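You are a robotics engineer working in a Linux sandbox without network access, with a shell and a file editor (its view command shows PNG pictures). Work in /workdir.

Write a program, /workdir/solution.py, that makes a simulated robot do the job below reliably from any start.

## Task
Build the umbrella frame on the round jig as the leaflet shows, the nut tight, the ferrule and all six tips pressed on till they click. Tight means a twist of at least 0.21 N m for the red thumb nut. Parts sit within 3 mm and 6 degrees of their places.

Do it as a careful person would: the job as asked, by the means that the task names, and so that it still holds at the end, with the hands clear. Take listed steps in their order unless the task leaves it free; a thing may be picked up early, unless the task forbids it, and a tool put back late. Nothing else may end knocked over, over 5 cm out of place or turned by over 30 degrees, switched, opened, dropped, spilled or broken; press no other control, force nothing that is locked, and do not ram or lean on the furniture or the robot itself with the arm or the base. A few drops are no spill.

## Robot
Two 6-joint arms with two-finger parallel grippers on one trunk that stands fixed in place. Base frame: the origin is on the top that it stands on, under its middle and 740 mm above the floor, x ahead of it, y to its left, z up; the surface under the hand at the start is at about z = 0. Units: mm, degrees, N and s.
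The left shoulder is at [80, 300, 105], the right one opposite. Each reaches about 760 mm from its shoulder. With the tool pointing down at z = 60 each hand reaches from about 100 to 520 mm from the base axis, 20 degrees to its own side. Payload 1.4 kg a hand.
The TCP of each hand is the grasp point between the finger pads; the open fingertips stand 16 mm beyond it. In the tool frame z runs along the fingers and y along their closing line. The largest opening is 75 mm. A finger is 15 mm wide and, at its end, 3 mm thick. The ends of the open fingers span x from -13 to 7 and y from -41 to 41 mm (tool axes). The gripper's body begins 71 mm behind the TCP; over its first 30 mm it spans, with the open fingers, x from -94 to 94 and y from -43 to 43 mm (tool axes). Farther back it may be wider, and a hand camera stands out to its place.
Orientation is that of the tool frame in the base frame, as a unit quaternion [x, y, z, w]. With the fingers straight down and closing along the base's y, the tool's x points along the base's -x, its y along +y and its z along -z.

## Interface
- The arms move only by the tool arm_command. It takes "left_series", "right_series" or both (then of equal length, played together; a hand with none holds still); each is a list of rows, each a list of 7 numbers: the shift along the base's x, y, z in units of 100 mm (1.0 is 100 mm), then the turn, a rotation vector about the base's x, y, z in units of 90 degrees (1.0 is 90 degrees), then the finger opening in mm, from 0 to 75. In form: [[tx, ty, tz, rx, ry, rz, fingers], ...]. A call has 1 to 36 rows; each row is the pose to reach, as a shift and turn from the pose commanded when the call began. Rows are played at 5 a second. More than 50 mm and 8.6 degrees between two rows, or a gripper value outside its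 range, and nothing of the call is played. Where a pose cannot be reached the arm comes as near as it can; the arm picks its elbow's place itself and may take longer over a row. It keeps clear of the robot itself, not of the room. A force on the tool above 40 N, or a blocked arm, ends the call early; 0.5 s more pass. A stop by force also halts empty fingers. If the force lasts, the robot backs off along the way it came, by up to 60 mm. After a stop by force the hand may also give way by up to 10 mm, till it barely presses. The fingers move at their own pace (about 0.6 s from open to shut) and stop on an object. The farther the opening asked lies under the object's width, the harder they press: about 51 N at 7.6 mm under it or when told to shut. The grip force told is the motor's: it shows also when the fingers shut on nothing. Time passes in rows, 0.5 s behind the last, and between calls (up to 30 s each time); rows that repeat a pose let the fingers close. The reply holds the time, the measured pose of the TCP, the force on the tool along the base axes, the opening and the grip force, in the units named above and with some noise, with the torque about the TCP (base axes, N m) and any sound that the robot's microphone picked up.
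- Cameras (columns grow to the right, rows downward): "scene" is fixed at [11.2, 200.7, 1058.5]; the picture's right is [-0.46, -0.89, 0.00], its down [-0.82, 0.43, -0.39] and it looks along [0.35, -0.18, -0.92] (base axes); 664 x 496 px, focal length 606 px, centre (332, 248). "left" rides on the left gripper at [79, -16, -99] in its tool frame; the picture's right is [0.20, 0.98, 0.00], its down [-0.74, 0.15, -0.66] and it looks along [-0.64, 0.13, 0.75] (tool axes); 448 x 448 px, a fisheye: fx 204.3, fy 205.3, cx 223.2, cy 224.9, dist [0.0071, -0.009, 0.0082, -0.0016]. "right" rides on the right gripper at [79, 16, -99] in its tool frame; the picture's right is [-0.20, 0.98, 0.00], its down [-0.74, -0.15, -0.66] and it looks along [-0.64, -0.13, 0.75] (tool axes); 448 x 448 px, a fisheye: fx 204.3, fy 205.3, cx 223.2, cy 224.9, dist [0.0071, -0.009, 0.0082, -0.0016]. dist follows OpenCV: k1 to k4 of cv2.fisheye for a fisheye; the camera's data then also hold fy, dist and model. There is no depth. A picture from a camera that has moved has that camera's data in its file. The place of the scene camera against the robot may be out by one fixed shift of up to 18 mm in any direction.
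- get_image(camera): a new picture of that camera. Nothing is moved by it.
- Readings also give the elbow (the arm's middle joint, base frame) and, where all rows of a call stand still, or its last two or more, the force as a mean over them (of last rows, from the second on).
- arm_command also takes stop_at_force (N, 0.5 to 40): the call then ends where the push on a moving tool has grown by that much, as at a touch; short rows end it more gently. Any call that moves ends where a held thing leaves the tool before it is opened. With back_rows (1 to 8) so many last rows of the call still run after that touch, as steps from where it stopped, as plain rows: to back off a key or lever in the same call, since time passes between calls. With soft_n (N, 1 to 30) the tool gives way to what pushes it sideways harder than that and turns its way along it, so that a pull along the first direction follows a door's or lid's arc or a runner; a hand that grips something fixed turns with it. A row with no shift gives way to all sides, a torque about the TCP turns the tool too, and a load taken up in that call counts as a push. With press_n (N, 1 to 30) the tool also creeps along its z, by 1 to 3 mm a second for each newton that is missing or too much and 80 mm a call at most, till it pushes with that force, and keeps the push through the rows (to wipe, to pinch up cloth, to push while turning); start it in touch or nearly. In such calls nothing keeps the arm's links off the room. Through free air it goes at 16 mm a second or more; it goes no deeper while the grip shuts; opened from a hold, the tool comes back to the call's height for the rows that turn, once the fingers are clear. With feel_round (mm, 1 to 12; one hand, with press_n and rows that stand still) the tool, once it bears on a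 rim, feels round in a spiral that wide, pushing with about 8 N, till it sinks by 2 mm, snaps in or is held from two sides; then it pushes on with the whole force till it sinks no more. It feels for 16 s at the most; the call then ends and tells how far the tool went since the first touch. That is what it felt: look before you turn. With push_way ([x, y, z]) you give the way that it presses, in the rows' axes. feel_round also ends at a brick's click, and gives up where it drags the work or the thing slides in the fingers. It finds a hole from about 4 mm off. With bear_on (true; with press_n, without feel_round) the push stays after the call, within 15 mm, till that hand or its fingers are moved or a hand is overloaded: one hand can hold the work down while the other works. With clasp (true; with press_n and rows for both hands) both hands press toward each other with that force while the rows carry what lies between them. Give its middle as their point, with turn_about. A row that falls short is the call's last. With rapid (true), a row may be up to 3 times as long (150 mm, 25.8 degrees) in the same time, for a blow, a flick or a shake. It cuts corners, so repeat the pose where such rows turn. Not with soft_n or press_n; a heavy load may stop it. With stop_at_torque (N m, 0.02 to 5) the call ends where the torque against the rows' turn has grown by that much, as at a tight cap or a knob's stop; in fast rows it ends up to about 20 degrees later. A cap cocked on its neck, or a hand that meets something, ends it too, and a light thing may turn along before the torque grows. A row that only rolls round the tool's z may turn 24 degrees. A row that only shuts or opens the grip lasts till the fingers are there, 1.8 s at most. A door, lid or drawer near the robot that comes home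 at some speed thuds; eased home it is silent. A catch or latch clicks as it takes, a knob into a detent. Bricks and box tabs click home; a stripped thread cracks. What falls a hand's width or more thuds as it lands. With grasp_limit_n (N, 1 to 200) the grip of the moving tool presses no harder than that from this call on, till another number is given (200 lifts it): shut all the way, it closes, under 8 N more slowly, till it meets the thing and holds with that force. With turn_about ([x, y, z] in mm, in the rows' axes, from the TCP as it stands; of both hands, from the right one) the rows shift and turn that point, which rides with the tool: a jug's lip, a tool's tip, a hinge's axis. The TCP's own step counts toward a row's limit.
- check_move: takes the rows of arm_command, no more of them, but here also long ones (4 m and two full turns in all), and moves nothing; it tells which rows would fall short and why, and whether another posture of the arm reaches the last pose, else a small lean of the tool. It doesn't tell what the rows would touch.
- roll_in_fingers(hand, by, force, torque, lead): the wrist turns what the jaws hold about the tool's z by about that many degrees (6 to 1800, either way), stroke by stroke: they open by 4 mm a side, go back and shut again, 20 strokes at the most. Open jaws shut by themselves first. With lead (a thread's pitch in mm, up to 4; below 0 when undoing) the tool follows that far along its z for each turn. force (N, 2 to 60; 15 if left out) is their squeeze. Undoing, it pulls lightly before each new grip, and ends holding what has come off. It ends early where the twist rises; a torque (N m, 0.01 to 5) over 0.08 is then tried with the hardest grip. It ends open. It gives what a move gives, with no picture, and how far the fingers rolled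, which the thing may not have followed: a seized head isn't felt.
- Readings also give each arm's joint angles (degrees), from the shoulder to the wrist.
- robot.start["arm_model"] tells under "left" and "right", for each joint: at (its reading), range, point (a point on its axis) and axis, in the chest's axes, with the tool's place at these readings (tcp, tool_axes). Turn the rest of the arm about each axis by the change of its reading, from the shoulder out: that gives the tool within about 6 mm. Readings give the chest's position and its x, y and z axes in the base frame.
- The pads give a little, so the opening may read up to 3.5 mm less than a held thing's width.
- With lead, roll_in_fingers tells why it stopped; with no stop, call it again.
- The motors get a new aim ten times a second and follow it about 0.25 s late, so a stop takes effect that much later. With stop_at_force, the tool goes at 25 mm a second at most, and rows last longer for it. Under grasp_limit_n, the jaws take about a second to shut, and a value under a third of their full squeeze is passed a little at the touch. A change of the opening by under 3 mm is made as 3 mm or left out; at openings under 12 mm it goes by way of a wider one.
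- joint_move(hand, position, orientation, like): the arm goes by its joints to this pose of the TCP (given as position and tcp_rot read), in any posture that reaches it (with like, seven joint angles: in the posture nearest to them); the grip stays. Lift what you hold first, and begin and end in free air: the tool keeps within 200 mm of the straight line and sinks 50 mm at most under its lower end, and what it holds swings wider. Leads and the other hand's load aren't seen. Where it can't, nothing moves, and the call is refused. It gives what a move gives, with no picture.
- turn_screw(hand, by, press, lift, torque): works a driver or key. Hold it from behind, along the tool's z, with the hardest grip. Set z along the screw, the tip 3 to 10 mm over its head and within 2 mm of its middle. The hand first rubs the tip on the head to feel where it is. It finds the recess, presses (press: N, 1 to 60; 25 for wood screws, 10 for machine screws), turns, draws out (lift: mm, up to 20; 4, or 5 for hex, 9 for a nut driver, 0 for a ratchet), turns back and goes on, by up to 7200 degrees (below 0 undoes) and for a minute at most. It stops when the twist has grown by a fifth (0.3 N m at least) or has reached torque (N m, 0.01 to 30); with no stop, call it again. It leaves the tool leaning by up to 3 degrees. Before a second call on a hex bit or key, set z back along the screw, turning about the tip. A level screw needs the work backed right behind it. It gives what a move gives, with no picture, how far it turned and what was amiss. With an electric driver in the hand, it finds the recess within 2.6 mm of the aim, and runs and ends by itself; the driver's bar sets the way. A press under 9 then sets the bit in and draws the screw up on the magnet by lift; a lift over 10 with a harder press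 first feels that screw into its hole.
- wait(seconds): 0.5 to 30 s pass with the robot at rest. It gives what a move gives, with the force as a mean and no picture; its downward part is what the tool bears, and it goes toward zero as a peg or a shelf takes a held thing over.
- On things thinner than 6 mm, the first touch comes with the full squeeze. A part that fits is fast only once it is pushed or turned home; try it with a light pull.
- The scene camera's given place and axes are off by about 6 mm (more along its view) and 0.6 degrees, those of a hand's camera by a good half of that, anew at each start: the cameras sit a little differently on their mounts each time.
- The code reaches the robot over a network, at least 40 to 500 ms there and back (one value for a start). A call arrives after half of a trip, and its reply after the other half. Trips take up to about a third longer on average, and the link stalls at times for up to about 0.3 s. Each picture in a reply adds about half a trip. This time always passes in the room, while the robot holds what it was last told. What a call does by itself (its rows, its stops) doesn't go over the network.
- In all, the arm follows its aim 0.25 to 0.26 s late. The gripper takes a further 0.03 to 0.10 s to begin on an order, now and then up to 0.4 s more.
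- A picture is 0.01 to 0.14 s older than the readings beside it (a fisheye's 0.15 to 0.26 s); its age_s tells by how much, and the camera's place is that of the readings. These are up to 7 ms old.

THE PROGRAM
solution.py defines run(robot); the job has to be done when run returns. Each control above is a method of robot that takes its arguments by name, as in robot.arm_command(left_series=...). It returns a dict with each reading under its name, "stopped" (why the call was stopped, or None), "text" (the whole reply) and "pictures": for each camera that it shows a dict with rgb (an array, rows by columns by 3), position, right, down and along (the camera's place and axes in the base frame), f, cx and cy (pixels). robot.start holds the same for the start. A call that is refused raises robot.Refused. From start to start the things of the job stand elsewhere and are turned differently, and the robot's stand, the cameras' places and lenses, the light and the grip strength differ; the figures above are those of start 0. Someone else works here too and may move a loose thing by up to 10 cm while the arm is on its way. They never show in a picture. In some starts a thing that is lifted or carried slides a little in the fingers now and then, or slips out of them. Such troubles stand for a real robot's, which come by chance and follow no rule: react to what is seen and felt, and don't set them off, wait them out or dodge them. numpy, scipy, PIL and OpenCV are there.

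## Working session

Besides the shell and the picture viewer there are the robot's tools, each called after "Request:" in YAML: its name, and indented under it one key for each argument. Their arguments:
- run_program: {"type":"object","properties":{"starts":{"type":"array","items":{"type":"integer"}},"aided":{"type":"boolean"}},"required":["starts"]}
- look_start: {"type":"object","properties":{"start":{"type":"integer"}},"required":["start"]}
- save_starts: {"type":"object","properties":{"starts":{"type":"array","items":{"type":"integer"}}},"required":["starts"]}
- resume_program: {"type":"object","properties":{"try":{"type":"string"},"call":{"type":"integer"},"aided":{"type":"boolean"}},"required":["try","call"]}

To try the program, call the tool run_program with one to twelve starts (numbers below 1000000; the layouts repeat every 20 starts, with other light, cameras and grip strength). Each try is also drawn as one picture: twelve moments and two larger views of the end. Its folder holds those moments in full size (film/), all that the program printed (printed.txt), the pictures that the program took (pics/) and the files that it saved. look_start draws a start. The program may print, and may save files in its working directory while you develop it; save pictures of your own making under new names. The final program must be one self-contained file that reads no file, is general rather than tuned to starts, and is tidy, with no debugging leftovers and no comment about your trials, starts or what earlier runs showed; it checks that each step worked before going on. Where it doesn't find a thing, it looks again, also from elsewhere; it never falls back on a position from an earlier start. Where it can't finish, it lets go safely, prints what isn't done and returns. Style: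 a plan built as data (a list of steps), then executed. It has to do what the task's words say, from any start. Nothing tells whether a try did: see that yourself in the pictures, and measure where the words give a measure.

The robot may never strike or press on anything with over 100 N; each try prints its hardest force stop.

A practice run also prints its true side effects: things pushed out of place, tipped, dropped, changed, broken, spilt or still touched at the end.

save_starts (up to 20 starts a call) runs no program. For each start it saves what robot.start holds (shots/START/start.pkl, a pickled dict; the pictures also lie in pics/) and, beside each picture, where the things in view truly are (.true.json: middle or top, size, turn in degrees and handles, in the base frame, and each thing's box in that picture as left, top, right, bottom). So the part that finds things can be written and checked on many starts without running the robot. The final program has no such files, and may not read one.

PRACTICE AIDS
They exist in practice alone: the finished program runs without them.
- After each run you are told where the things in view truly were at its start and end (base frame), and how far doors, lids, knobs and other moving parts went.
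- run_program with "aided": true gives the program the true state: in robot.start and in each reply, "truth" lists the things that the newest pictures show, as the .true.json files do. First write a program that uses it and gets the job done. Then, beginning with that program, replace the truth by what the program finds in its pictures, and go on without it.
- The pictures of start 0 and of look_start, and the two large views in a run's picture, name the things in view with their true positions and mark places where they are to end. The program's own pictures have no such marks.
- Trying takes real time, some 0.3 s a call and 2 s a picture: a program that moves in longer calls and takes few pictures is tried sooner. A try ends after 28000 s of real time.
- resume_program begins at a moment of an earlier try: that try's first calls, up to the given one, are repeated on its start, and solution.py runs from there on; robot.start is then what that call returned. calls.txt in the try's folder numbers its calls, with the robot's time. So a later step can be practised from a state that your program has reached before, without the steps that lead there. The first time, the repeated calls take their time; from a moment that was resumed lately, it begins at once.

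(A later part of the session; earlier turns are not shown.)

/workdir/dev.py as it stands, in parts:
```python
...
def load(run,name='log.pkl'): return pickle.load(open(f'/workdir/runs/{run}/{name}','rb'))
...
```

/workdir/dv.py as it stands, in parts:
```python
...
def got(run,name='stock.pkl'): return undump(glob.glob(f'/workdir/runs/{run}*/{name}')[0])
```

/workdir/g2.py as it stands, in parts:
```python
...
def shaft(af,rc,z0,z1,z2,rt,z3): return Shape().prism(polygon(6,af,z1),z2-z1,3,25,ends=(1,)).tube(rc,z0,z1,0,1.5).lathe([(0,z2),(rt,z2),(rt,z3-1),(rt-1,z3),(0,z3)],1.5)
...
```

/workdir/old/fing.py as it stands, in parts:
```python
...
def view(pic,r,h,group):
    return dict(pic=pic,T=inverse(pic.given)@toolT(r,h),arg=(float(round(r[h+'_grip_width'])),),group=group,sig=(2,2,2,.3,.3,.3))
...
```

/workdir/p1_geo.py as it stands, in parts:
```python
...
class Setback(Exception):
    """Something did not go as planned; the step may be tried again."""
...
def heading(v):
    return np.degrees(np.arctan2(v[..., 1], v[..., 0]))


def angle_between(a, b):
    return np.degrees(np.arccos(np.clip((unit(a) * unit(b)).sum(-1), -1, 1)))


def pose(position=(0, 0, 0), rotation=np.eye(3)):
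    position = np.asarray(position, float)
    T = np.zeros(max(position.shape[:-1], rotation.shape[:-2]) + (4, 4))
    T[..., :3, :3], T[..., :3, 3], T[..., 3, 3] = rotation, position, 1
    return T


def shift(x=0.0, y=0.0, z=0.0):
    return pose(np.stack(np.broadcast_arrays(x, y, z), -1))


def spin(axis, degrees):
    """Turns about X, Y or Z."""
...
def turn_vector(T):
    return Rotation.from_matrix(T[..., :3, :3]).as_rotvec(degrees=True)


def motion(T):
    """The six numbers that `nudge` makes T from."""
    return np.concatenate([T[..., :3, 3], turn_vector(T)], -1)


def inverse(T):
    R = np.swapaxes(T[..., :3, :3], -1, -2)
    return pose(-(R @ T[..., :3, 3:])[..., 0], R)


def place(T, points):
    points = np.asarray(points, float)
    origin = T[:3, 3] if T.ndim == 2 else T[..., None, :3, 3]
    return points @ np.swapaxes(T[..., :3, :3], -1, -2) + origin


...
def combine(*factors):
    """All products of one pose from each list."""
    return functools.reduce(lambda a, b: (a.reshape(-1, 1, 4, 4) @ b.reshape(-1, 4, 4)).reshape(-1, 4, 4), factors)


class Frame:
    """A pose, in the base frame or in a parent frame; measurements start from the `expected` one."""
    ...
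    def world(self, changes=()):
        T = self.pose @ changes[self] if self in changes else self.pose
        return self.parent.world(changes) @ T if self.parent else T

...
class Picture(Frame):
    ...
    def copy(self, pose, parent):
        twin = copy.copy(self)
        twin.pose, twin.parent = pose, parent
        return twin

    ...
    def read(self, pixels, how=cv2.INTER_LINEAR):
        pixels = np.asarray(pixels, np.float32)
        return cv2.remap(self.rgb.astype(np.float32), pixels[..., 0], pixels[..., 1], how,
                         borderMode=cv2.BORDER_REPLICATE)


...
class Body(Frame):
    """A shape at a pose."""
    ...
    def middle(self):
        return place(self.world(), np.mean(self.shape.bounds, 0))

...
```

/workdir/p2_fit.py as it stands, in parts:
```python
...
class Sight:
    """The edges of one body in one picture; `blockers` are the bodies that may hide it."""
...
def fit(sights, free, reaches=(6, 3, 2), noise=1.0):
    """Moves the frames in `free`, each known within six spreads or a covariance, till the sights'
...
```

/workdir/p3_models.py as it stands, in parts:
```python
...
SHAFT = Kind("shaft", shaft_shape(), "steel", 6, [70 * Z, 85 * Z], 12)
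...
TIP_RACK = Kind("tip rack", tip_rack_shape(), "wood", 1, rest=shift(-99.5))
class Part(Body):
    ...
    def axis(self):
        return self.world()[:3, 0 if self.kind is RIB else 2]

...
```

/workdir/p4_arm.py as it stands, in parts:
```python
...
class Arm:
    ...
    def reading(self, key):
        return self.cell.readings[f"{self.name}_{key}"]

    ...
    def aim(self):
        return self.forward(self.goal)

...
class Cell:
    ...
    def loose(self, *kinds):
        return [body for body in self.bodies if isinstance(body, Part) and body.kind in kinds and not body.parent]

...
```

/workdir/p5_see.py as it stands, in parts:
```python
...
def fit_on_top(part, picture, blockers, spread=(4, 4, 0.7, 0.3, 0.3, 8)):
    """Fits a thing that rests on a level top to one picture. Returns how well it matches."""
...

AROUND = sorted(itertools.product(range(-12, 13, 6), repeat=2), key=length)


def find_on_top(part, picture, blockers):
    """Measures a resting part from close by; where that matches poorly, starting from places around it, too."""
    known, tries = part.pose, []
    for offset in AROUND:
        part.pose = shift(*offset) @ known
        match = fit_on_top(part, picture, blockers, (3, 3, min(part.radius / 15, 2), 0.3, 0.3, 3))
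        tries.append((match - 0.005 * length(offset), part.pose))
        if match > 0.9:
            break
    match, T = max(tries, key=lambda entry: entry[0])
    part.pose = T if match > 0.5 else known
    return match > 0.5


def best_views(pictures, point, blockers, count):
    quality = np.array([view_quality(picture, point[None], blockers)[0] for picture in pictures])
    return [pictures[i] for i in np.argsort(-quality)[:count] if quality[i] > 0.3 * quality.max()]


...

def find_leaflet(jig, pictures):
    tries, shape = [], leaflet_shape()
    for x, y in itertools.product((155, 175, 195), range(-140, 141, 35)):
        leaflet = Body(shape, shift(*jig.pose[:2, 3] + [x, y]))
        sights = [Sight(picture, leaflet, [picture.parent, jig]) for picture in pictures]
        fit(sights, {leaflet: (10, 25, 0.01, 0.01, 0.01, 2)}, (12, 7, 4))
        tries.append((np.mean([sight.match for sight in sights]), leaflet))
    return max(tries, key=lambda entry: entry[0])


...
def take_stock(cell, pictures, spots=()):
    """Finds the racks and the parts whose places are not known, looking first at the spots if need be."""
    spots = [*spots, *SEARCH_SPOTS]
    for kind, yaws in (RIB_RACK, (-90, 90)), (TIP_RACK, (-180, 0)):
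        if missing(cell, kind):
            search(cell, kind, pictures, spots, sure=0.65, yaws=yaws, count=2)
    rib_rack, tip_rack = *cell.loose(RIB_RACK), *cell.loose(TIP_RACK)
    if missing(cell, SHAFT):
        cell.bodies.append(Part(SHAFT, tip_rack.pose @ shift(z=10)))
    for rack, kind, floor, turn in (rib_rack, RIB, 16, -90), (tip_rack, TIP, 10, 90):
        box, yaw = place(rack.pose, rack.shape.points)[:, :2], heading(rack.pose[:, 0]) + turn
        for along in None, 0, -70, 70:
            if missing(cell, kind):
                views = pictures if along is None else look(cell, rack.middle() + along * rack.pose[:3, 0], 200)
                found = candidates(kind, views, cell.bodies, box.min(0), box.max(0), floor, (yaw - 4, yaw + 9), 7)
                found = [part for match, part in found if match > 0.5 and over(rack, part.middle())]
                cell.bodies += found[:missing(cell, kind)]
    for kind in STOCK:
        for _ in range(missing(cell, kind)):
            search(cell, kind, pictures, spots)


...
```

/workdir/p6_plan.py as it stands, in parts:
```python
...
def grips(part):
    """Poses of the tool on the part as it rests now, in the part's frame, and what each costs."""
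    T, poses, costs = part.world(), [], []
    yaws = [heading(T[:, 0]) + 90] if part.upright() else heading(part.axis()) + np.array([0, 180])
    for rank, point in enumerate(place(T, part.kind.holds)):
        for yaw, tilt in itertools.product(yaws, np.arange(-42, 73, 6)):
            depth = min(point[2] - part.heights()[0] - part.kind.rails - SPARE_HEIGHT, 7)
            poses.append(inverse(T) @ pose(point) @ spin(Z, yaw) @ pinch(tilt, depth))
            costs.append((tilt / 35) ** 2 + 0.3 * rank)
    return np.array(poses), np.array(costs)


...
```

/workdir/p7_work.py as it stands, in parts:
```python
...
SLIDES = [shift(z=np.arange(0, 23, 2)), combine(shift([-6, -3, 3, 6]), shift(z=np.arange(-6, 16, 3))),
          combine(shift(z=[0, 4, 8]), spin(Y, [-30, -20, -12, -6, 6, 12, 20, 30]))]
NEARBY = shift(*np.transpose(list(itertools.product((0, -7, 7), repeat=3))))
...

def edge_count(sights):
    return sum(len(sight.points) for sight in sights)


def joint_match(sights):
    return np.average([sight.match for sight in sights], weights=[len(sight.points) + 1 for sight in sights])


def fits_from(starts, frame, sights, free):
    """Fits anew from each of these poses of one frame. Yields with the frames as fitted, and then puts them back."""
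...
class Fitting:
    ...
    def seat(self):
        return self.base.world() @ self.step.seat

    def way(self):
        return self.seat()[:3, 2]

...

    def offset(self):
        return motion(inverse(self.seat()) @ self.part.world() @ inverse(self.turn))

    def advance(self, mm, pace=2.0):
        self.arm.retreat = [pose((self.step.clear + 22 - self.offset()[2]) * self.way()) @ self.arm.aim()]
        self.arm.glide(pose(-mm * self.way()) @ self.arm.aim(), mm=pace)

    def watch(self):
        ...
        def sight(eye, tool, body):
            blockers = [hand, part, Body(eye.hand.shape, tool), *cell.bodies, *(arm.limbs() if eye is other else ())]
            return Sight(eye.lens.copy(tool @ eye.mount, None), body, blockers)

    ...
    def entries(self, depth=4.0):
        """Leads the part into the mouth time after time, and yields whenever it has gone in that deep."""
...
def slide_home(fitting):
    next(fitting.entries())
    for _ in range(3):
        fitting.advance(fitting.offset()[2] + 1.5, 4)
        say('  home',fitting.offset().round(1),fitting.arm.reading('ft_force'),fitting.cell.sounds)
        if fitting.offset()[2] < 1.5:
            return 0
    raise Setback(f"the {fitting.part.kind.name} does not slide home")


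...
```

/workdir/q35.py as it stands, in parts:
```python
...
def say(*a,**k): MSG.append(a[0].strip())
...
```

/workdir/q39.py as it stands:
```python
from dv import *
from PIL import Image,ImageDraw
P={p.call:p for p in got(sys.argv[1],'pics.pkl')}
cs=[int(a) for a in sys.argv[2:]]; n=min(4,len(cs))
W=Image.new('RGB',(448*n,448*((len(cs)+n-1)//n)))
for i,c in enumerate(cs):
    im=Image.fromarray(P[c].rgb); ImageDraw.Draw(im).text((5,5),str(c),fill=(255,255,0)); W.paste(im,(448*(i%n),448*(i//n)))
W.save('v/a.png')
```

```bash
cd /workdir; for s in 103 112 114 115 116 117 119 121 122; do grep "NUT fwd" runs/052_start$s/say.txt | sed 's/[][,]//g' | awk '{printf "%s ", $8}'; echo; done; cat dv.py; cat > q45.py <<'EOF'
from dv import *
for r in sys.argv[1:]:
    c=got(r,'lookround.pkl')['cell']
    print(r,'jig',motion(c.jig.pose).round(1),'trunk',motion(c.trunk).round(2)[3:])
    for a in c.arms:
        d=pickle.load(open('runs/%s/log.pkl'%r,'rb')) if 0 else None
        print('  ',a.name,'err',a.errors.round(1)[:6],'seen',motion(inverse(a.seen_mount)@a.mount).round(2),'mount',a.mount[:3,3].round(1))
    if len(sys.argv)<3:
        for b in c.bodies:
            if isinstance(b,Part): print('   ',b.kind.name,b.middle().round(1),round(float(heading(b.pose[:,0]))))
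EOF
python3 q45.py 052_start113; python3 q45.py 052_start112 052_start114 052_start115 050_start93
```

```text
0.0 0.02 0.05 0.04 0.0 -0.02 0.03 0.09 0.14 0.16 0.24 0.33 0.35 0.32 0.35 0.37 0.39 0.41 0.4 0.43 0.42 
0.03 0.03 0.0 0.06 0.05 0.18 0.3 0.34 0.32 0.39 0.38 0.41 0.43 0.37 0.43 0.45 0.47 0.48 0.46 0.45 0.54 
-0.03 0.05 0.03 -0.01 0.06 0.05 0.09 0.18 0.22 0.3 0.28 0.35 0.3 0.34 0.36 0.39 0.34 0.4 0.36 0.39 0.38 
0.05 0.01 0.05 0.0 -0.05 0.09 0.09 0.16 0.2 0.25 0.35 0.35 0.35 0.39 0.4 0.42 0.4 0.43 0.44 0.45 0.46 
0.01 0.02 0.0 0.02 0.0 0.05 0.08 0.07 0.12 0.16 0.25 0.34 0.35 0.34 0.35 0.38 0.41 0.41 0.43 0.42 0.45 
-0.03 -0.01 0.04 0.02 0.04 0.06 0.03 0.08 0.13 0.2 0.25 0.24 0.33 0.33 0.33 0.37 0.39 0.46 0.39 0.44 0.45 
0.01 -0.02 0.03 0.02 0.01 0.01 0.09 0.14 0.28 0.23 0.32 0.35 0.37 0.34 0.32 0.33 0.32 0.28 0.3 0.4 0.23 
0.0 -0.04 0.01 0.07 0.04 0.06 0.08 0.09 0.19 0.31 0.38 0.32 0.34 0.32 0.34 0.39 0.4 0.37 0.34 0.44 0.44 
-0.02 0.0 0.0 0.03 0.04 0.0 0.12 0.14 0.13 0.21 0.39 0.31 0.32 0.43 0.42 0.39 0.43 0.44 0.45 0.41 0.42 
"""loads all modules and the dev tail into one namespace"""
import os,re,sys,glob
os.environ['OMP_NUM_THREADS']='1'
from dev import save,crop,draw,rms,truth,plot,Fake
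for _f in sorted(glob.glob('/workdir/p[0-9]_*.py'))+['/workdir/tdev.py']:
    exec(compile(re.sub(r'(?m)^from p\d\w* import \*$','',open(_f).read()),_f,'exec'),globals())
cv2.setNumThreads(1)
def got(run,name='stock.pkl'): return undump(glob.glob(f'/workdir/runs/{run}*/{name}')[0])
052_start113 jig [350.7 -48.5   0.    0.    0.   30.1] trunk [-0.04 -0.91  0.  ]
   left err [-0.8 -0.7  1.8  2.1 -0.6  0.4] seen [ 0.32 -0.24 -0.13  0.1  -0.12 -0.51] mount [  77.   -14.7 -102. ]
   right err [ 0.1 -0.2  1.4  1.1  0.4  2.1] seen [-0.06 -0.24  0.02  0.04 -0.02  0.06] mount [  80.6   15.3 -102. ]
    rib rack [ 375.5 -237.     8. ] 2
    tip rack [454.4 265.4  13.7] -94
    shaft [461.9 364.6  79.8] -94
    rib [ 395.4 -244.5   20.1] -88
    rib [ 471.5 -247.9   19.9] -88
    rib [ 319.1 -248.5   20. ] -88
    rib [ 281.2 -247.    19.9] -88
    rib [ 357.  -250.1   19.9] -88
    rib [ 433.6 -246.    20. ] -88
    tip [459.2 288.3  15.9] 174
    tip [455.2 188.2  16. ] 176
    tip [452.7 155.1  15.9] 177
    tip [454.9 222.5  15.9] 174
    tip [457.  255.   15.9] 173
    tip [461.  321.2  15.9] 178
    washer [358.4 409.7   4.1] 0
    nut [ 208.9 -181.6    6.4] 0
    crown [616.  210.3   7.7] 26
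    spacer [239.2 118.    9.8] 0
    cover [302.4 195.3   3.9] 0
    runner [419.4  68.1  15.9] 0
    ferrule [ 198.3 -124.3    7.4] -95
052_start112 jig [361.8 -43.7   0.    0.    0.   30.9] trunk [-0.08 -0.65  0.  ]
   left err [-0.2  0.6  0.1  0.5  2.  -0.3] seen [-0.05 -0.19  0.63  0.1   0.26  0.29] mount [ 74.2 -17.7 -97. ]
   right err [ 1.  -0.2 -0.  -1.8 -0.2 -0.2] seen [ 0.04  0.08 -0.11  0.02 -0.05 -0.09] mount [  77.7   15.9 -102.4]
052_start114 jig [371.3 -51.7   0.    0.    0.   30. ] trunk [ 0.08 -0.79 -0.  ]
   left err [ 0.4  0.1 -0.8 -3.2  1.3  1.1] seen [-0.1  -0.2   0.32  0.13 -0.02  0.08] mount [  79.9  -17.1 -101.7]
   right err [-0.  -0.1  0.1 -3.1 -0.6 -4.3] seen [ 0.04 -0.01  0.02 -0.   -0.08 -0.16] mount [ 82.   16.9 -95.2]
052_start115 jig [363.3 -99.8   0.    0.    0.   29.6] trunk [-0.   -0.89  0.  ]
   left err [ 0.2 -0.4  0.9 -1.7  0.1 -0.4] seen [ 0.22 -0.24 -0.6  -0.   -0.08 -0.28] mount [ 78.8 -16.  -95.1]
   right err [-1.4 -0.6  1.  -1.1 -2.4  2.8] seen [-0.11 -0.19  0.13 -0.04 -0.04  0.11] mount [ 76.7  16.4 -97.7]
050_start93 jig [350.3 -48.1   0.    0.    0.   30. ] trunk [ 0.05 -1.1  -0.  ]
   left err [-0.9 -1.4  2.5  1.8 -0.7  1.1] seen [ 0.29 -0.7   0.14  0.12 -0.01 -0.37] mount [  77.7  -19.9 -101.6]
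   right err [ 0.2 -0.2  1.4  1.   0.4  2.3] seen [0.05 0.02 0.11 0.1  0.06 0.03] mount [ 75.5  15.7 -93.4]
```

```bash
cd /workdir; rm -f v/a.png; python3 v2.py 052_start113 77 80 84; cat v2.py
```

```text
from dv import *
P={p.call:p for p in got(sys.argv[1],'pics.pkl')}; ims=[]; top=[]
for a in sys.argv[2:]:
    p=P[int(a)]; B=[Body(s,T) for s,T in getattr(p,'scene',[])]
    S=[Sight(p,b,[*p.robot,*B]) for b in B[:getattr(p,'n',0)]]
    c=p.project(place(B[0].pose,eval(os.environ.get('AT','(0,0,0)')))); h=float(os.environ.get('H',30)); g=float(os.environ.get('G',1.8)); k=float(os.environ.get('W',300))/2/h
    top.append(draw(S,(c[0]-h,c[1]-h,c[0]+h,c[1]+h),k,g,text=a,r=0)); ims.append(draw(S,(c[0]-h,c[1]-h,c[0]+h,c[1]+h),k,g,text=a,r=1.3))
save(top+ims,len(ims))
```

View /workdir/v/a.png

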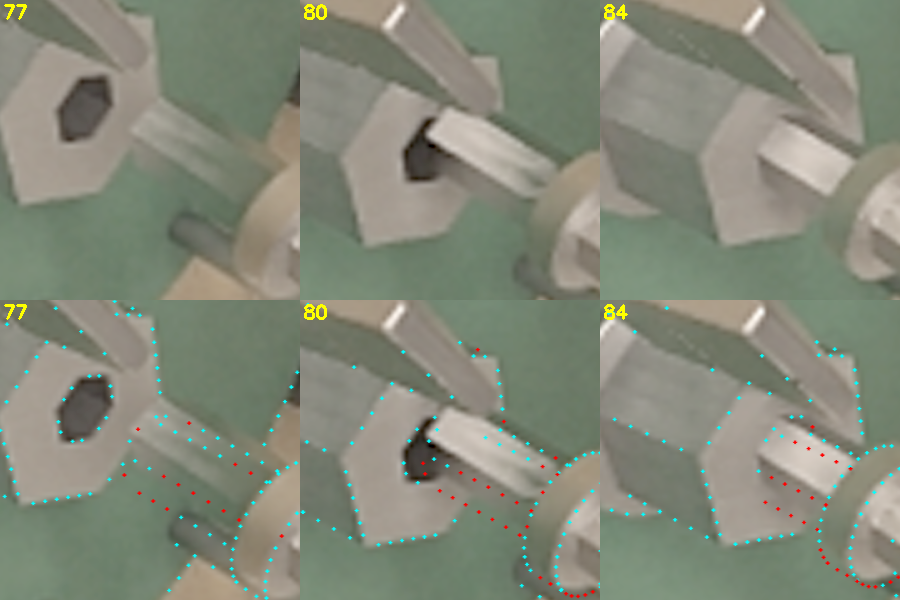

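```bash
cd /workdir; cat > q46.py <<'EOF'
from dv import *
L=got(sys.argv[1],'log.pkl'); last=None
for n,ctl,a,r in L:
    t=r.get('truth'); t=t['things'] if isinstance(t,dict) else t
    for x in t or []:
        if sys.argv[2] in x['name']:
            s=(x['centre'],x['yaw'],x['tilt'],x['foot_top_z'])
            if s!=last: print(n,ctl,s)
            last=s
EOF
python3 q46.py 052_start113 shaft; python3 - <<'EOF'
import json,glob
for s in (13,):
    for f in glob.glob('/workdir/shots/%d/**/*scene.true.json'%s,recursive=True):
        for t in json.load(open(f))['things']:
            if 'shaft' in t['name'] or 'tip' in t['name']: print(s,t)
for s in range(20):
    for f in glob.glob('/workdir/shots/%d/**/*scene.true.json'%s,recursive=True):
        print(s,[t['tilt'] for t in json.load(open(f))['things'] if 'shaft' in t['name']],end='; ')
EOF
rm -f v/a.png; python3 q39.py 052_start113 52 60 68 76
```

```text
1 arm_command ([478.0, 369.0, 81.0], -95.0, 6, [9.0, 152.0])
71 arm_command ([479.0, 368.0, 81.0], -95.0, 5, [9.0, 153.0])
72 arm_command ([478.0, 368.0, 185.0], -95.0, 5, [113.0, 257.0])
73 arm_command ([360.0, -52.0, 131.0], 149.0, 5, [60.0, 203.0])
74 arm_command ([360.0, -52.0, 131.0], 149.0, 5, [59.0, 203.0])
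75 arm_command ([362.0, -54.0, 125.0], 149.0, 5, [53.0, 196.0])
77 get_image ([362.0, -54.0, 124.0], 149.0, 5, [53.0, 196.0])
78 arm_command ([362.0, -51.0, 112.0], 150.0, 5, [40.0, 184.0])
81 arm_command ([361.0, -52.0, 115.0], 149.0, 4, [43.0, 186.0])
82 arm_command ([363.0, -54.0, 103.0], 149.0, 4, [31.0, 174.0])
84 get_image ([363.0, -53.0, 103.0], 149.0, 4, [31.0, 174.0])
85 arm_command ([364.0, -55.0, 98.0], 150.0, 6, [27.0, 170.0])
86 arm_command ([365.0, -57.0, 98.0], 150.0, 8, [26.0, 170.0])
87 arm_command ([366.0, -58.0, 98.0], 150.0, 9, [26.0, 170.0])
88 arm_command ([363.0, -53.0, 102.0], 150.0, 4, [30.0, 173.0])
90 arm_command ([438.0, -89.0, 18.0], 155.0, 94, [1.0, 36.0])
13 {'name': 'umbrella shaft', 'centre': [478.0, 363.0, 81.0], 'size': [22.0, 22.0, 141.0], 'yaw': -95.0, 'tilt': 1, 'foot_top_z': [10.0, 152.0]}
13 {'name': 'yellow tip', 'centre': [476.0, 318.0, 16.0], 'size': [12.0, 12.0, 26.0], 'yaw': -94.0, 'tilt': 90, 'foot_top_z': [8.0, 23.0]}
13 {'name': 'yellow tip', 'centre': [474.0, 285.0, 16.0], 'size': [12.0, 12.0, 26.0], 'yaw': -94.0, 'tilt': 90, 'foot_top_z': [8.0, 23.0], 'box': [223, 160, 232, 172]}
13 {'name': 'yellow tip', 'centre': [472.0, 252.0, 16.0], 'size': [12.0, 12.0, 26.0], 'yaw': -94.0, 'tilt': 90, 'foot_top_z': [8.0, 23.0], 'box': [236, 165, 245, 177]}
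13 {'name': 'yellow tip', 'centre': [469.0, 219.0, 16.0], 'size': [12.0, 12.0, 26.0], 'yaw': -94.0, 'tilt': 90, 'foot_top_z': [8.0, 23.0], 'box': [250, 170, 258, 182]}
0 [0]; 1 [0]; 2 [0]; 3 [0]; 4 [0]; 5 [0]; 6 [0]; 7 [0]; 8 [0]; 9 [0]; 10 [0]; 11 [0]; 12 [0]; 13 [1]; 14 [0]; 15 [0]; 16 [0]; 17 [0]; 18 [0]; 19 [0]; 
```

View /workdir/v/a.png

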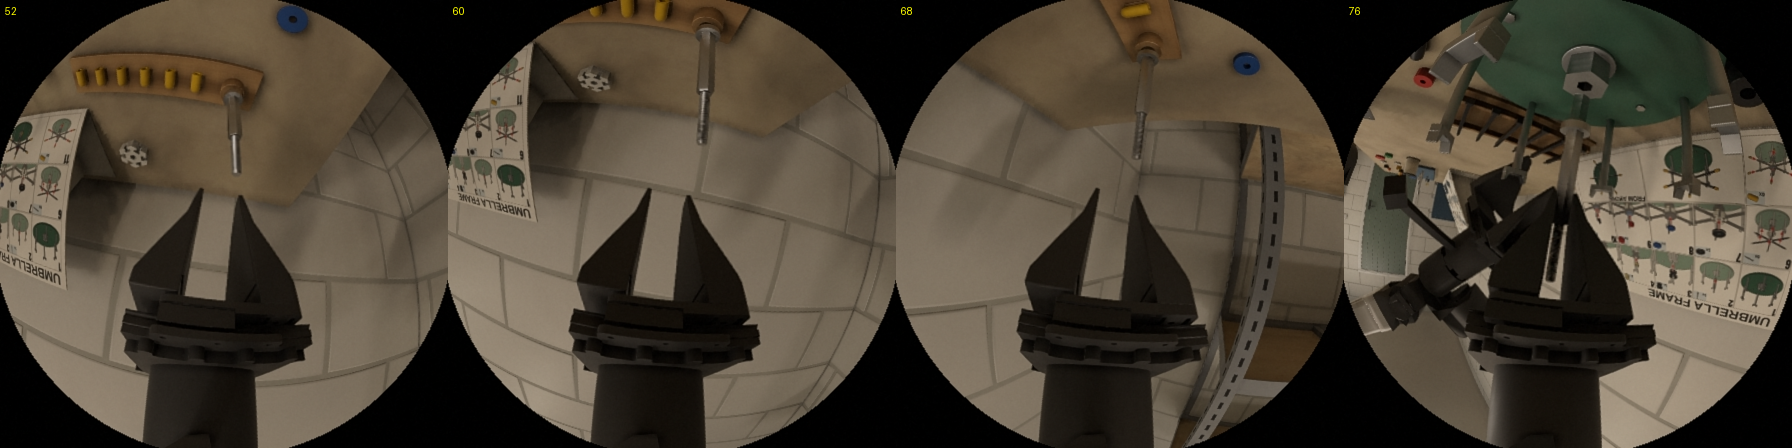

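Request:
save_starts:
  starts: [133,153,173,193,213,233,253,273,293,313,333,353,1001,1002,1003,1004,1005,1006,1007,1008]

```text
shots/133: start.pkl, pics/000_scene.true.json, pics/000_right.true.json, pics/000_left.true.json
shots/153: start.pkl, pics/000_scene.true.json, pics/000_right.true.json, pics/000_left.true.json
shots/173: start.pkl, pics/000_scene.true.json, pics/000_right.true.json, pics/000_left.true.json
shots/193: start.pkl, pics/000_scene.true.json, pics/000_right.true.json, pics/000_left.true.json
shots/213: start.pkl, pics/000_scene.true.json, pics/000_right.true.json, pics/000_left.true.json
shots/233: start.pkl, pics/000_scene.true.json, pics/000_right.true.json, pics/000_left.true.json
shots/253: start.pkl, pics/000_scene.true.json, pics/000_right.true.json, pics/000_left.true.json
shots/273: start.pkl, pics/000_scene.true.json, pics/000_right.true.json, pics/000_left.true.json
shots/293: start.pkl, pics/000_scene.true.json, pics/000_right.true.json, pics/000_left.true.json
shots/313: start.pkl, pics/000_scene.true.json, pics/000_right.true.json, pics/000_left.true.json
shots/333: start.pkl, pics/000_scene.true.json, pics/000_right.true.json, pics/000_left.true.json
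shots/353: start.pkl, pics/000_scene.true.json, pics/000_right.true.json, pics/000_left.true.json
shots/1001: start.pkl, pics/000_scene.true.json, pics/000_right.true.json, pics/000_left.true.json
shots/1002: start.pkl, pics/000_scene.true.json, pics/000_right.true.json, pics/000_left.true.json
shots/1003: start.pkl, pics/000_scene.true.json, pics/000_right.true.json, pics/000_left.true.json
shots/1004: start.pkl, pics/000_scene.true.json, pics/000_right.true.json, pics/000_left.true.json
shots/1005: start.pkl, pics/000_scene.true.json, pics/000_right.true.json, pics/000_left.true.json
shots/1006: start.pkl, pics/000_scene.true.json, pics/000_right.true.json, pics/000_left.true.json
shots/1007: start.pkl, pics/000_scene.true.json, pics/000_right.true.json, pics/000_left.true.json
shots/1008: start.pkl, pics/000_scene.true.json, pics/000_right.true.json, pics/000_left.true.json
```

```bash
cd /workdir; cat > q47.py <<'EOF'
import json,glob,os,collections
for d in sorted(glob.glob('shots/*'),key=lambda d:int(os.path.basename(d))):
    s=int(os.path.basename(d))
    for f in glob.glob(d+'/**/*scene.true.json',recursive=True):
        T=json.load(open(f))['things']
        odd=[(t['name'].split()[-1],t['tilt'],t['centre']) for t in T if t['tilt'] not in ((90,) if 'tip' in t['name'] or t['name']=='black rib' else (0,))]
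        if odd or s%20==13: print(s,odd)
EOF
python3 q47.py
```

```text
13 [('shaft', 1, [478.0, 363.0, 81.0])]
133 [('shaft', 1, [478.0, 363.0, 81.0])]
153 [('shaft', 6, [478.0, 369.0, 81.0])]
173 [('shaft', 6, [478.0, 369.0, 81.0])]
193 [('shaft', 1, [478.0, 363.0, 81.0])]
213 [('shaft', 1, [478.0, 363.0, 81.0])]
233 [('shaft', 5, [478.0, 368.0, 81.0])]
253 [('shaft', 1, [478.0, 363.0, 81.0])]
273 [('shaft', 1, [478.0, 363.0, 81.0])]
293 [('shaft', 1, [478.0, 363.0, 81.0])]
313 [('shaft', 1, [478.0, 363.0, 81.0])]
333 [('shaft', 6, [478.0, 369.0, 81.0])]
353 [('shaft', 6, [478.0, 369.0, 81.0])]
```

```bash
cd /workdir; cat > ed.py <<'EOF'
def edit(f,*pairs):
    s=open(f).read()
    for a,b in pairs:
        assert s.count(a)==1,(a,s.count(a)); s=s.replace(a,b)
    open(f,'w').write(s)
EOF
python3 - <<'EOF'
from ed import edit
edit('p5_see.py',('''AROUND = sorted(itertools.product(range(-12, 13, 6), repeat=2), key=length)
''','''AROUND = sorted(itertools.product(range(-12, 13, 6), repeat=2), key=length)
LEANS = [np.eye(4), *(spin(Z, way) @ spin(X, 5) @ spin(Z, -way) for way in range(0, 360, 45))]
'''),
('''    """Measures a resting part from close by; where that matches poorly, starting from places around it, too."""
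    known, tries = part.pose, []
    for offset in AROUND:
        part.pose = shift(*offset) @ known
        match = fit_on_top(part, picture, blockers, (3, 3, min(part.radius / 15, 2), 0.3, 0.3, 3))
''','''    """Measures a resting part from close by; where that matches poorly, starting from places around it, too.
    The shaft may lean in its holder."""
    known, tries = part.pose, []
    leans, tilt = (LEANS, 2) if part.kind is SHAFT else (LEANS[:1], 0.3)
    for offset, lean in itertools.product(AROUND, leans):
        part.pose = shift(*offset) @ known @ lean
        match = fit_on_top(part, picture, blockers, (3, 3, min(part.radius / 15, 2), tilt, tilt, 3))
'''))
EOF
cat > q48.py <<'EOF'
from dv import *
import time
for r in sys.argv[1:]:
    c=got(r,'lookround.pkl'); n=c['calls']; c=c['cell']
    P=[p for p in got(r,'pics.pkl') if p.call>n]
    s=c.loose(SHAFT)[0]; known=s.pose
    for p in ([P[0]] if '113' not in r else [p for p in P if p.call in (52,60,68)]):
        s.pose=known; t=time.time(); ok=find_on_top(s,p,c.bodies); t=time.time()-t
        S=Sight(p,s,[*p.robot,*c.bodies]); fit([S],{s:[0.01]*6},(2,))
        print(r,p.call,ok,'%.2f'%S.match,'foot',(s.pose-known)[:3,3].round(1),'lean',np.degrees(s.pose[:2,2]).round(1),'at grip',(place(s.pose,75*Z)-place(known,75*Z)).round(1),'%.1fs'%t)
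EOF
python3 q48.py $(cd runs; ls -d 052_* 049_* 050_start93)
```

```text
049_start61 52 True 0.86 foot [ 4.6  1.5 -0.2] lean [-1.5 -0.2] at grip [ 2.5  1.2 -0.2] 3.1s
049_start62 52 True 0.75 foot [-1.7 -1.2  0.1] lean [0.4 0.1] at grip [-1.3 -1.1  0.1] 3.0s
049_start63 52 True 0.83 foot [2.1 2.  0.3] lean [-1.1 -0.5] at grip [0.5 1.4 0.2] 2.9s
049_start64 52 True 0.81 foot [ 3.2 -2.4 -1.2] lean [-0.  -0.3] at grip [ 3.1 -2.8 -1.2] 2.9s
049_start65 52 True 0.80 foot [-0.1 -0.8  0.5] lean [-0.1 -0.1] at grip [-0.4 -1.   0.5] 3.0s
049_start66 52 True 0.81 foot [-1.6 -2.5 -0.2] lean [ 0.1 -0.1] at grip [-1.6 -2.7 -0.2] 3.1s
049_start67 52 True 0.81 foot [ 4.  -0.5 -0.5] lean [-0.5 -0.2] at grip [ 3.1 -0.8 -0.5] 3.1s
049_start68 56 True 0.73 foot [ 5.8  8.8 -1.5] lean [0.2 0.9] at grip [ 6.  10.  -1.5] 3.0s
049_start69 52 True 0.71 foot [ 0.2 -0.8  0.3] lean [ 0.4 -0.1] at grip [ 0.5 -1.   0.3] 3.0s
049_start70 52 True 0.81 foot [-0.4  0.8  0.5] lean [-0.2  0.2] at grip [-0.7  1.1  0.5] 3.0s
049_start75 52 True 0.79 foot [-2.2 -1.1 -0.6] lean [ 0.5 -0.2] at grip [-1.7 -1.3 -0.6] 3.0s
049_start77 54 True 0.73 foot [-1.7  1.2  1. ] lean [-0.4 -0.3] at grip [-2.3  0.9  1. ] 3.0s
050_start93 52 True 0.74 foot [ 0.9 -0.  -0.8] lean [0.8 0.4] at grip [ 1.9  0.6 -0.8] 3.1s
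052_start103 52 True 0.78 foot [ 4.6  3.6 -0.3] lean [-1.  -0.7] at grip [ 3.1  2.7 -0.4] 3.0s
052_start112 52 True 0.72 foot [4.4 0.8 0.6] lean [-2.9 -0.5] at grip [0.5 0.2 0.5] 3.1s
052_start113 52 True 0.82 foot [-0.3 -0.5  0.9] lean [0.8 5.3] at grip [0.7 6.5 0.5] 3.0s
052_start113 60 True 0.92 foot [ 1.6  2.6 -0.1] lean [-0.6  4.7] at grip [ 0.7  8.8 -0.4] 0.1s
052_start113 68 True 0.87 foot [-0.4  2.6  0. ] lean [0.4 4.1] at grip [ 0.   8.  -0.2] 2.8s
052_start114 52 True 0.80 foot [2.4 0.  0.5] lean [-1.  -0.4] at grip [ 0.9 -0.7  0.4] 3.1s
052_start115 54 True 0.55 foot [5.5 3.5 0.7] lean [-4.3 -0.9] at grip [-0.2  2.3  0.5] 3.0s
052_start116 52 True 0.92 foot [-0.5 -0.7  0.8] lean [ 0.2 -0.1] at grip [-0.2 -1.   0.8] 0.0s
052_start117 76 True 0.81 foot [ 4.5  0.5 -0.6] lean [-1.3 -0.4] at grip [ 2.7 -0.1 -0.6] 3.0s
052_start118 52 True 0.87 foot [4.6 3.8 1. ] lean [-3.7 -1. ] at grip [-0.5  2.5  0.8] 2.9s
052_start119 52 True 0.60 foot [ 1.8 -2.6 -0.7] lean [-1.5 -0. ] at grip [-0.2 -2.4 -0.7] 3.0s
052_start120 54 True 0.73 foot [-0.3  0.8  0.8] lean [ 0.4 -0.1] at grip [0.1 0.6 0.8] 3.0s
052_start121 52 True 0.83 foot [-0.6  1.3  0.4] lean [-0.   0.1] at grip [-0.7  1.4  0.4] 3.0s
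052_start122 52 True 0.69 foot [ 0.5 -0.6 -0.1] lean [5.7 0.9] at grip [ 7.9  0.7 -0.4] 3.0s
```

```bash
cd /workdir; cat > q49.py <<'EOF'
from dv import *
import time
def find_lean(shaft, views, blockers):
    known, tries = shaft.pose, []
    for lean in LEANS:
        tilt = Frame(lean, Frame(known))
        stands = [Frame(pose()) for _ in views]
        bodies = [Body(shaft.shape, np.eye(4), tilt) for view in views]
        cams=[view.copy(view.pose, Frame(view.parent.pose, st)) for view,st in zip(views,stands)]
        sights = [Sight(cam, body, [*view.robot, *blockers]) for view, cam, body in zip(views, cams, bodies)]
        fit(sights, {tilt: (3,3,0.5,2,2,3), **{st:(2,2,0.7,0.01,0.01,0.01) for st in stands}}, (8,6,4,2,2))
        tries.append((joint_match(sights), tilt.world(), [round(s.match,2) for s in sights]))
    return tries
for r in sys.argv[1:]:
    c=got(r,'lookround.pkl'); n=c['calls']; c=c['cell']
    P=[p for p in got(r,'pics.pkl') if p.call<=n]
    s=c.loose(SHAFT)[0]; known=s.pose; B=[b for b in c.bodies if b is not s]
    V=best_views(P,s.middle(),B,4)
    t=time.time(); T=find_lean(s,V,B); t=time.time()-t
    m,Q,ms=max(T,key=lambda e:e[0])
    print(r,[p.call for p in V],'%.2f (%.2f)'%(m,T[0][0]),ms,'foot',(Q-known)[:3,3].round(1),'lean',np.degrees(Q[:2,2]).round(1),np.degrees(T[0][1][:2,2]).round(1),'%.1fs'%t)
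EOF
python3 q49.py $(cd runs; ls -d 052_* 049_* 050_start93)
```

```text
049_start61 [45, 47] 0.81 (0.81) [0.78, 0.84] foot [0.7 0.8 0.1] lean [0.2 0.5] [0.2 0.5] 0.3s
049_start62 [45, 47] 0.83 (0.83) [0.84, 0.83] foot [-1.  -0.5  0.2] lean [0.3 0.3] [0.3 0.3] 0.3s
049_start63 [49, 43, 41] 0.84 (0.83) [0.75, 0.9, 0.87] foot [ 2.   2.1 -0.5] lean [0.3 0. ] [ 0.4 -0.1] 0.5s
049_start64 [45, 47] 0.84 (0.84) [0.87, 0.82] foot [0.3 0.  0.3] lean [-0.1 -0.5] [-0.1 -0.5] 0.3s
049_start65 [45, 47] 0.79 (0.79) [0.83, 0.75] foot [ 0.4 -0.1  0.2] lean [-0.   0.1] [-0.   0.1] 0.3s
049_start66 [45, 47] 0.84 (0.84) [0.81, 0.86] foot [-0.3 -0.4  0. ] lean [ 0.3 -0.1] [ 0.3 -0.1] 0.3s
049_start67 [45, 47] 0.80 (0.80) [0.79, 0.81] foot [0.9 0.3 0.1] lean [ 0.1 -0. ] [ 0.1 -0. ] 0.3s
049_start68 [45, 47, 52] 0.63 (0.52) [0.51, 0.85, 0.51] foot [-2.   1.8 -0.2] lean [1.4 4.1] [ 1.9 -0. ] 0.5s
049_start69 [45, 47] 0.75 (0.75) [0.72, 0.77] foot [0.2 0.3 0.1] lean [ 0.  -0.1] [ 0.  -0.1] 0.3s
049_start70 [43, 49] 0.88 (0.87) [0.89, 0.86] foot [-0.2  0.5 -0.1] lean [-0.1  0.1] [0.1 0.1] 0.3s
049_start75 [47, 45] 0.81 (0.81) [0.79, 0.83] foot [-1.7 -1.  -0.1] lean [0.4 0. ] [0.4 0. ] 0.3s
049_start77 [47, 45] 0.77 (0.77) [0.75, 0.79] foot [-1.3  0.7 -0.1] lean [ 0.3 -0. ] [ 0.3 -0. ] 0.3s
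050_start93 [45, 47] 0.64 (0.64) [0.75, 0.54] foot [0.4 0.3 0.1] lean [ 0.2 -0. ] [ 0.2 -0. ] 0.3s
052_start103 [49, 43, 41] 0.76 (0.76) [0.61, 0.84, 0.85] foot [ 1.1  2.5 -0.3] lean [0.4 0.2] [0.4 0.2] 0.5s
052_start112 [45, 47] 0.78 (0.78) [0.87, 0.69] foot [2.2 0.9 0.1] lean [ 0.1 -0.2] [ 0.1 -0.2] 0.3s
052_start113 [45, 47] 0.75 (0.53) [0.78, 0.72] foot [1.2 0.8 0.2] lean [0.8 5.4] [0.3 2.9] 0.3s
052_start114 [47, 45] 0.85 (0.85) [0.8, 0.9] foot [ 1.3 -0.4  0.2] lean [0.2 0.1] [0.2 0.1] 0.3s
052_start115 [47, 45] 0.63 (0.63) [0.5, 0.76] foot [0.3 0.4 0.1] lean [-0.  0.] [-0.  0.] 0.3s
052_start116 [47] 0.92 (0.92) [0.92] foot [ 0.7  0.2 -0. ] lean [-0.   0.1] [-0.   0.1] 0.2s
052_start117 [45, 47, 68, 62] 0.82 (0.82) [0.85, 0.8, 0.87, 0.73] foot [0.7 0.9 0. ] lean [0.2 0. ] [0.2 0. ] 0.6s
052_start118 [45, 47] 0.88 (0.87) [0.83, 0.94] foot [0.3 1.6 0. ] lean [0.5 0.6] [0.3 0.4] 0.3s
052_start119 [45, 47] 0.68 (0.68) [0.81, 0.52] foot [ 0.9 -2.6 -0.1] lean [-1.3  1.2] [-1.3  1.2] 0.3s
052_start120 [45, 47] 0.79 (0.79) [0.75, 0.83] foot [0.4 1.4 0.2] lean [ 0.1 -0. ] [ 0.1 -0. ] 0.3s
052_start121 [45, 47] 0.80 (0.79) [0.71, 0.9] foot [0.5 1.2 0. ] lean [-0.   0.4] [-0.2  0.2] 0.3s
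052_start122 [47, 45] 0.78 (0.78) [0.74, 0.82] foot [-0.1 -0.3  0.1] lean [0.3 0.2] [0.3 0.2] 0.3s
```

```bash
cd /workdir; python3 - <<'EOF'
from ed import edit
edit('p5_see.py',('''LEANS = [np.eye(4), *(spin(Z, way) @ spin(X, 5) @ spin(Z, -way) for way in range(0, 360, 45))]
''',''),
('''    """Measures a resting part from close by; where that matches poorly, starting from places around it, too.
    The shaft may lean in its holder."""
    known, tries = part.pose, []
    leans, tilt = (LEANS, 2) if part.kind is SHAFT else (LEANS[:1], 0.3)
    for offset, lean in itertools.product(AROUND, leans):
        part.pose = shift(*offset) @ known @ lean
        match = fit_on_top(part, picture, blockers, (3, 3, min(part.radius / 15, 2), tilt, tilt, 3))
''','''    """Measures a resting part from close by; where that matches poorly, starting from places around it, too."""
    known, tries = part.pose, []
    for offset in AROUND:
        part.pose = shift(*offset) @ known
        match = fit_on_top(part, picture, blockers, (3, 3, min(part.radius / 15, 2), 0.3, 0.3, 3))
'''),
('''def find_leaflet(''','''LEANS = [np.eye(4), *(spin(Z, way) @ spin(X, 5) @ spin(Z, -way) for way in range(0, 360, 45))]


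def find_shaft(rack, pictures, blockers):
    """The shaft in its holder, in which it may lean. Each view may show it a little shifted."""
    upright = Part(SHAFT, rack.pose @ shift(z=10))
    views, tries = best_views(pictures, upright.middle(), blockers, 4), [(0.45, upright)]
    for offset, lean in itertools.product(AROUND[:9], LEANS) if views else ():
        shaft = Part(SHAFT, shift(*offset) @ upright.pose @ lean)
        sights = [Sight(view, Body(shaft.shape, np.eye(4), shaft), [*view.robot, *blockers]) for view in views]
        fit(sights, {shaft: (3, 3, 0.5, 2, 2, 3), **{sight.body: (2, 2, 0.7, 0, 0, 0) for sight in sights}}, (8, 5, 3, 2))
        tries.append((joint_match(sights) - 0.01 * angle_between(shaft.axis(), Z), shaft))
    return max(tries, key=lambda entry: entry[0])[1]


def find_leaflet('''),
("cell.bodies.append(Part(SHAFT, tip_rack.pose @ shift(z=10)))","cell.bodies.append(find_shaft(tip_rack, pictures, cell.bodies))"))
edit('p7_work.py',('''def edge_count(sights):
    return sum(len(sight.points) for sight in sights)


def joint_match(sights):
    return np.average([sight.match for sight in sights], weights=[len(sight.points) + 1 for sight in sights])


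''',''),
('''          combine(shift(z=[0, 4, 8]), spin(Y, [-30, -20, -12, -6, 6, 12, 20, 30]))]''',
'''          combine(shift(z=[0, 4, 8]), spin(Y, [-30, -20, -12, -6, 6, 12, 20, 30])),
          combine(shift([-6, -3, 3, 6]), shift(z=[0, 4]), spin(Y, [-10, -5, 5, 10]))]'''),
('''    def offset(self):
        return motion(inverse(self.seat()) @ self.part.world() @ inverse(self.turn))

    def advance(self, mm, pace=2.0):
        self.arm.retreat = [pose((self.step.clear + 22 - self.offset()[2]) * self.way()) @ self.arm.aim()]
''','''    def offset(self):
        return motion(inverse(self.seat()) @ self.part.world() @ inverse(self.turn))

    def advance(self, mm, pace=2.0):
        aimed = (inverse(self.seat()) @ self.arm.aim() @ self.part.pose)[2, 3]
        self.arm.retreat = [pose((self.step.clear + 22 - aimed) * self.way()) @ self.arm.aim()]
'''),
('''    next(fitting.entries())
    for _ in range(3):
        fitting.advance(fitting.offset()[2] + 1.5, 4)
        say('  home',fitting.offset().round(1),fitting.arm.reading('ft_force'),fitting.cell.sounds)
        if fitting.offset()[2] < 1.5:
            return 0
    raise Setback(f"the {fitting.part.kind.name} does not slide home")
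''','''    """Slides the part down to its seat; one that sticks on the way is drawn out and lined up anew."""
    for _ in fitting.entries():
        for within in 1.5, 3:
            fitting.advance(fitting.offset()[2] + 1.5, 4)
            say('  home',fitting.offset().round(1),fitting.arm.reading('ft_force'),fitting.cell.sounds)
            if fitting.offset()[2] < within:
                return 0
            if fitting.offset()[2] > 7:
                break
'''))
open('p2_fit.py','a').write('''

def edge_count(sights):
    return sum(len(sight.points) for sight in sights)


def joint_match(sights):
    return np.average([sight.match for sight in sights], weights=[len(sight.points) + 1 for sight in sights])
''')
edit('p6_plan.py',('''    T, poses, costs = part.world(), [], []
''','''    T, poses, costs = part.world(), [], []
    T = pose(T[:3, 3]) @ spin(Z, heading(T[:, 0])) if part.upright() else T
'''))
EOF
cat > q49.py <<'EOF'
from dv import *
import time
for r in sys.argv[1:]:
    c=got(r,'lookround.pkl'); n=c['calls']; c=c['cell']
    P=[p for p in got(r,'pics.pkl') if p.call<=n]; Q=[p for p in got(r,'pics.pkl') if p.call>n]
    s=c.loose(SHAFT)[0]; known=s.pose; B=[b for b in c.bodies if b is not s]
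    t=time.time(); s=find_shaft(c.loose(TIP_RACK)[0],P,B); t=time.time()-t
    T=s.pose; ok=find_on_top(s,Q[0],B); S=Sight(Q[0],s,[*Q[0].robot,*B]); fit([S],{s:[0.01]*6},(2,))
    print(r,'foot',(T-known)[:3,3].round(1),'lean',np.degrees(T[:2,2]).round(1),'yaw %.1f'%turn_vector(inverse(known)@T)[2],'%.1fs'%t,'take',ok,'%.2f'%S.match,motion(inverse(T)@s.pose).round(1))
EOF
python3 q49.py $(cd runs; ls -d 052_* 049_* 050_start93); cat q35.py
```

```text
049_start61 foot [0.7 0.8 0.1] lean [0.2 0.5] yaw 0.5 2.6s take True 0.82 [ 0.4 -0.5  0.  -0.   0.2 -0.8]
049_start62 foot [-1.  -0.5  0.2] lean [0.3 0.3] yaw 0.3 2.5s take True 0.75 [ 0.9 -0.7  0.1 -0.   0.1 -1. ]
049_start63 foot [ 2.8  2.  -0.4] lean [ 0.3 -0.1] yaw -1.1 4.2s take True 0.87 [ 0.3 -1.9  1.4 -0.1  0.1  0.3]
049_start64 foot [ 0.4  1.4 -0.1] lean [-0.2 -0.6] yaw 0.2 2.7s take True 0.80 [ 2.6  4.2 -1.2  0.  -0.1  0.8]
049_start65 foot [ 2.  -1.2 -0.4] lean [-0.2  0.1] yaw 0.3 2.7s take True 0.80 [-0.2 -1.8  0.9 -0.1  0.2 -0.8]
049_start66 foot [-1.4 -0.4 -0.3] lean [0.4 0. ] yaw 0.1 2.7s take True 0.81 [ 2.1 -0.5 -0.2  0.   0.  -0.4]
049_start67 foot [ 2.1 -0.8 -0.3] lean [0.1 0.1] yaw 0.4 2.6s take True 0.82 [ 0.4 -1.8  1.1 -0.1  0.1 -0.2]
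049_start68 foot [ 2.1  8.9 -0.2] lean [0.1 0.2] yaw 0.5 3.6s take True 0.70 [ 1.3 -5.4  1.5 -0.   0.  -1.2]
049_start69 foot [ 1.8  2.  -0.4] lean [-0.2 -0.3] yaw 0.2 2.5s take True 0.73 [ 2.7 -1.4  1.  -0.1 -0.1 -0.1]
049_start70 foot [ 1.1  2.  -0.2] lean [-0.1  0. ] yaw 0.4 2.7s take True 0.81 [ 0.7 -1.6  0.4  0.  -0.1  0.1]
049_start75 foot [-1.7 -1.  -0.1] lean [0.4 0. ] yaw 0.2 2.6s take True 0.79 [ 0.2 -0.6 -0.4 -0.   0.1 -0.5]
049_start77 foot [ 0.1  1.9 -0.7] lean [ 0.2 -0.1] yaw 0.1 2.6s take True 0.68 [ 0.7 -1.2 -0.2 -0.   0.  -0.4]
050_start93 foot [0.4 0.2 0.1] lean [0.2 0. ] yaw 0.2 2.7s take True 0.61 [-0.   0.1  0.8 -0.1  0.1 -1.1]
052_start103 foot [ 1.2  3.3 -0.5] lean [0.6 0.1] yaw 0.8 4.4s take True 0.76 [ 0.9 -1.   0.6 -0.1  0.3 -1.6]
052_start112 foot [ 3.5  0.8 -0. ] lean [-0.1 -0.1] yaw -0.3 2.7s take True 0.65 [ 0.4 -0.6  0.4 -0.1  0.1 -1. ]
052_start113 foot [3.2 2.5 0.1] lean [0.  4.9] yaw -0.5 2.8s take True 0.81 [ 3.1 -3.   1.4 -0.1 -0.3 -0.6]
052_start114 foot [-0.  -0.4 -0.2] lean [0.4 0.1] yaw 0.3 2.7s take True 0.80 [-0.1  1.1  1.4 -0.   0.2 -1.2]
052_start115 foot [0.3 0.4 0.1] lean [-0.  0.] yaw -0.5 2.7s take True 0.51 [-2.1 -0.4  0.3 -0.   0.1 -0.5]
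052_start116 foot [ 0.7  0.2 -0. ] lean [-0.   0.1] yaw 0.5 1.3s take True 0.92 [ 1.  -1.1  1.  -0.1  0.2 -0.2]
052_start117 foot [0.7 0.9 0. ] lean [0.2 0. ] yaw 0.5 5.2s take True 0.82 [ 1.1 -0.3 -0.2 -0.   0.1 -0.4]
052_start118 foot [ 0.3  1.6 -0.1] lean [0.5 0.7] yaw 0.6 2.5s take True 0.83 [-0.8 -1.1  0.7 -0.2  0.8 -1.7]
052_start119 foot [-0.1 -3.3 -0.1] lean [0.6 0.3] yaw 0.2 2.6s take True 0.66 [-0.5  0.5 -0.5  0.   0.2 -0.4]
052_start120 foot [0.4 1.4 0.2] lean [ 0.1 -0. ] yaw 0.3 2.6s take True 0.72 [ 0.6 -0.6  0.9 -0.1  0.1 -0.2]
052_start121 foot [0.6 2.6 0.1] lean [-0.2  0.2] yaw 1.1 2.6s take True 0.88 [ 0.5  2.5 -1.7  0.1  0.2 -1.3]
052_start122 foot [-0.2 -0.3  0.1] lean [0.3 0.3] yaw -0.5 2.6s take True 0.58 [ 0.3  0.2 -0.1 -0.   0.1 -0.4]
# replay watch() on stored pictures
from dv import *
np.set_printoptions(precision=1,suppress=True,linewidth=190)
MSG=[]
def say(*a,**k): MSG.append(a[0].strip())
import dv; dv.say=say
Arm.picture=lambda s:(setattr(s,'hand',s.next.parent),s.load and setattr(s.load,'parent',s.hand),s.next)[2]
for run in sys.argv[1:]:
  J=got(run,'lookround.pkl')['cell'].jig.pose; P={p.call:p for p in got(run,'pics.pkl')}; prev='lookround'; c0=0; out=[]; n=0; t=time.time()
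  for step in PLAN[1:]:
    name=step.name.replace(' ',''); st=got(run,prev+'.pkl'); cell=st['cell']; c0=st['calls']; c1=got(run,name+'.pkl')['calls']; prev=name
    if not isinstance(step,Mount) or os.environ.get('K','') not in name: continue
    base=cell.placed[step.base]; cell.jig.expected=J; cell.jig.pose=J
    for a in [c for c in P if c0<c<c1 and getattr(P[c],'n',0)>1 and c+1 in P and getattr(P[c+1],'n',0)>1][:2]:
        pics=[P[a],P[a+1]]; arm=getattr(cell,pics[0].arm.name); wit=cell.other(arm); arm.next,wit.next=pics; wit.load=None
        old=[Body(s,T) for s,T in pics[0].scene]
        S=[Sight(p,b,[*p.robot,*old]) for b in old[:2] for p in pics]; fit(S,{old[0]:pose_spread(.001,.001)},(1.5,),.5); m0=[s.match for s in S]
        arm.load=Part(step.kind,inverse(pics[0].parent.pose)@old[0].pose,pics[0].parent); seat0=old[1].pose@step.seat; at=place(inverse(old[0].pose)@seat0,step.mouth*Z)
        p=pics[1]; p.parent.pose=p.parent.expected=p.arm.forward(p.arm.true_joints(p.joints)); MSG.clear()
        try: m=watch(cell,arm,base,wit)
        except Setback as e: m=[0]; MSG.append(str(e))
        at1=place(inverse(arm.load.world())@base.world()@step.seat,step.mouth*Z); n+=1
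        if length(at1-at)>1 or len(m)!=2*(1+len(base.chain())): print(run,name,a,'%.1f'%length(at1-at),np.round(m0,2)*100,np.round(m[:4]+m[-2:],2)*100,MSG,flush=True)
  print(run,n,'%.0fs'%(time.time()-t),flush=True)
```

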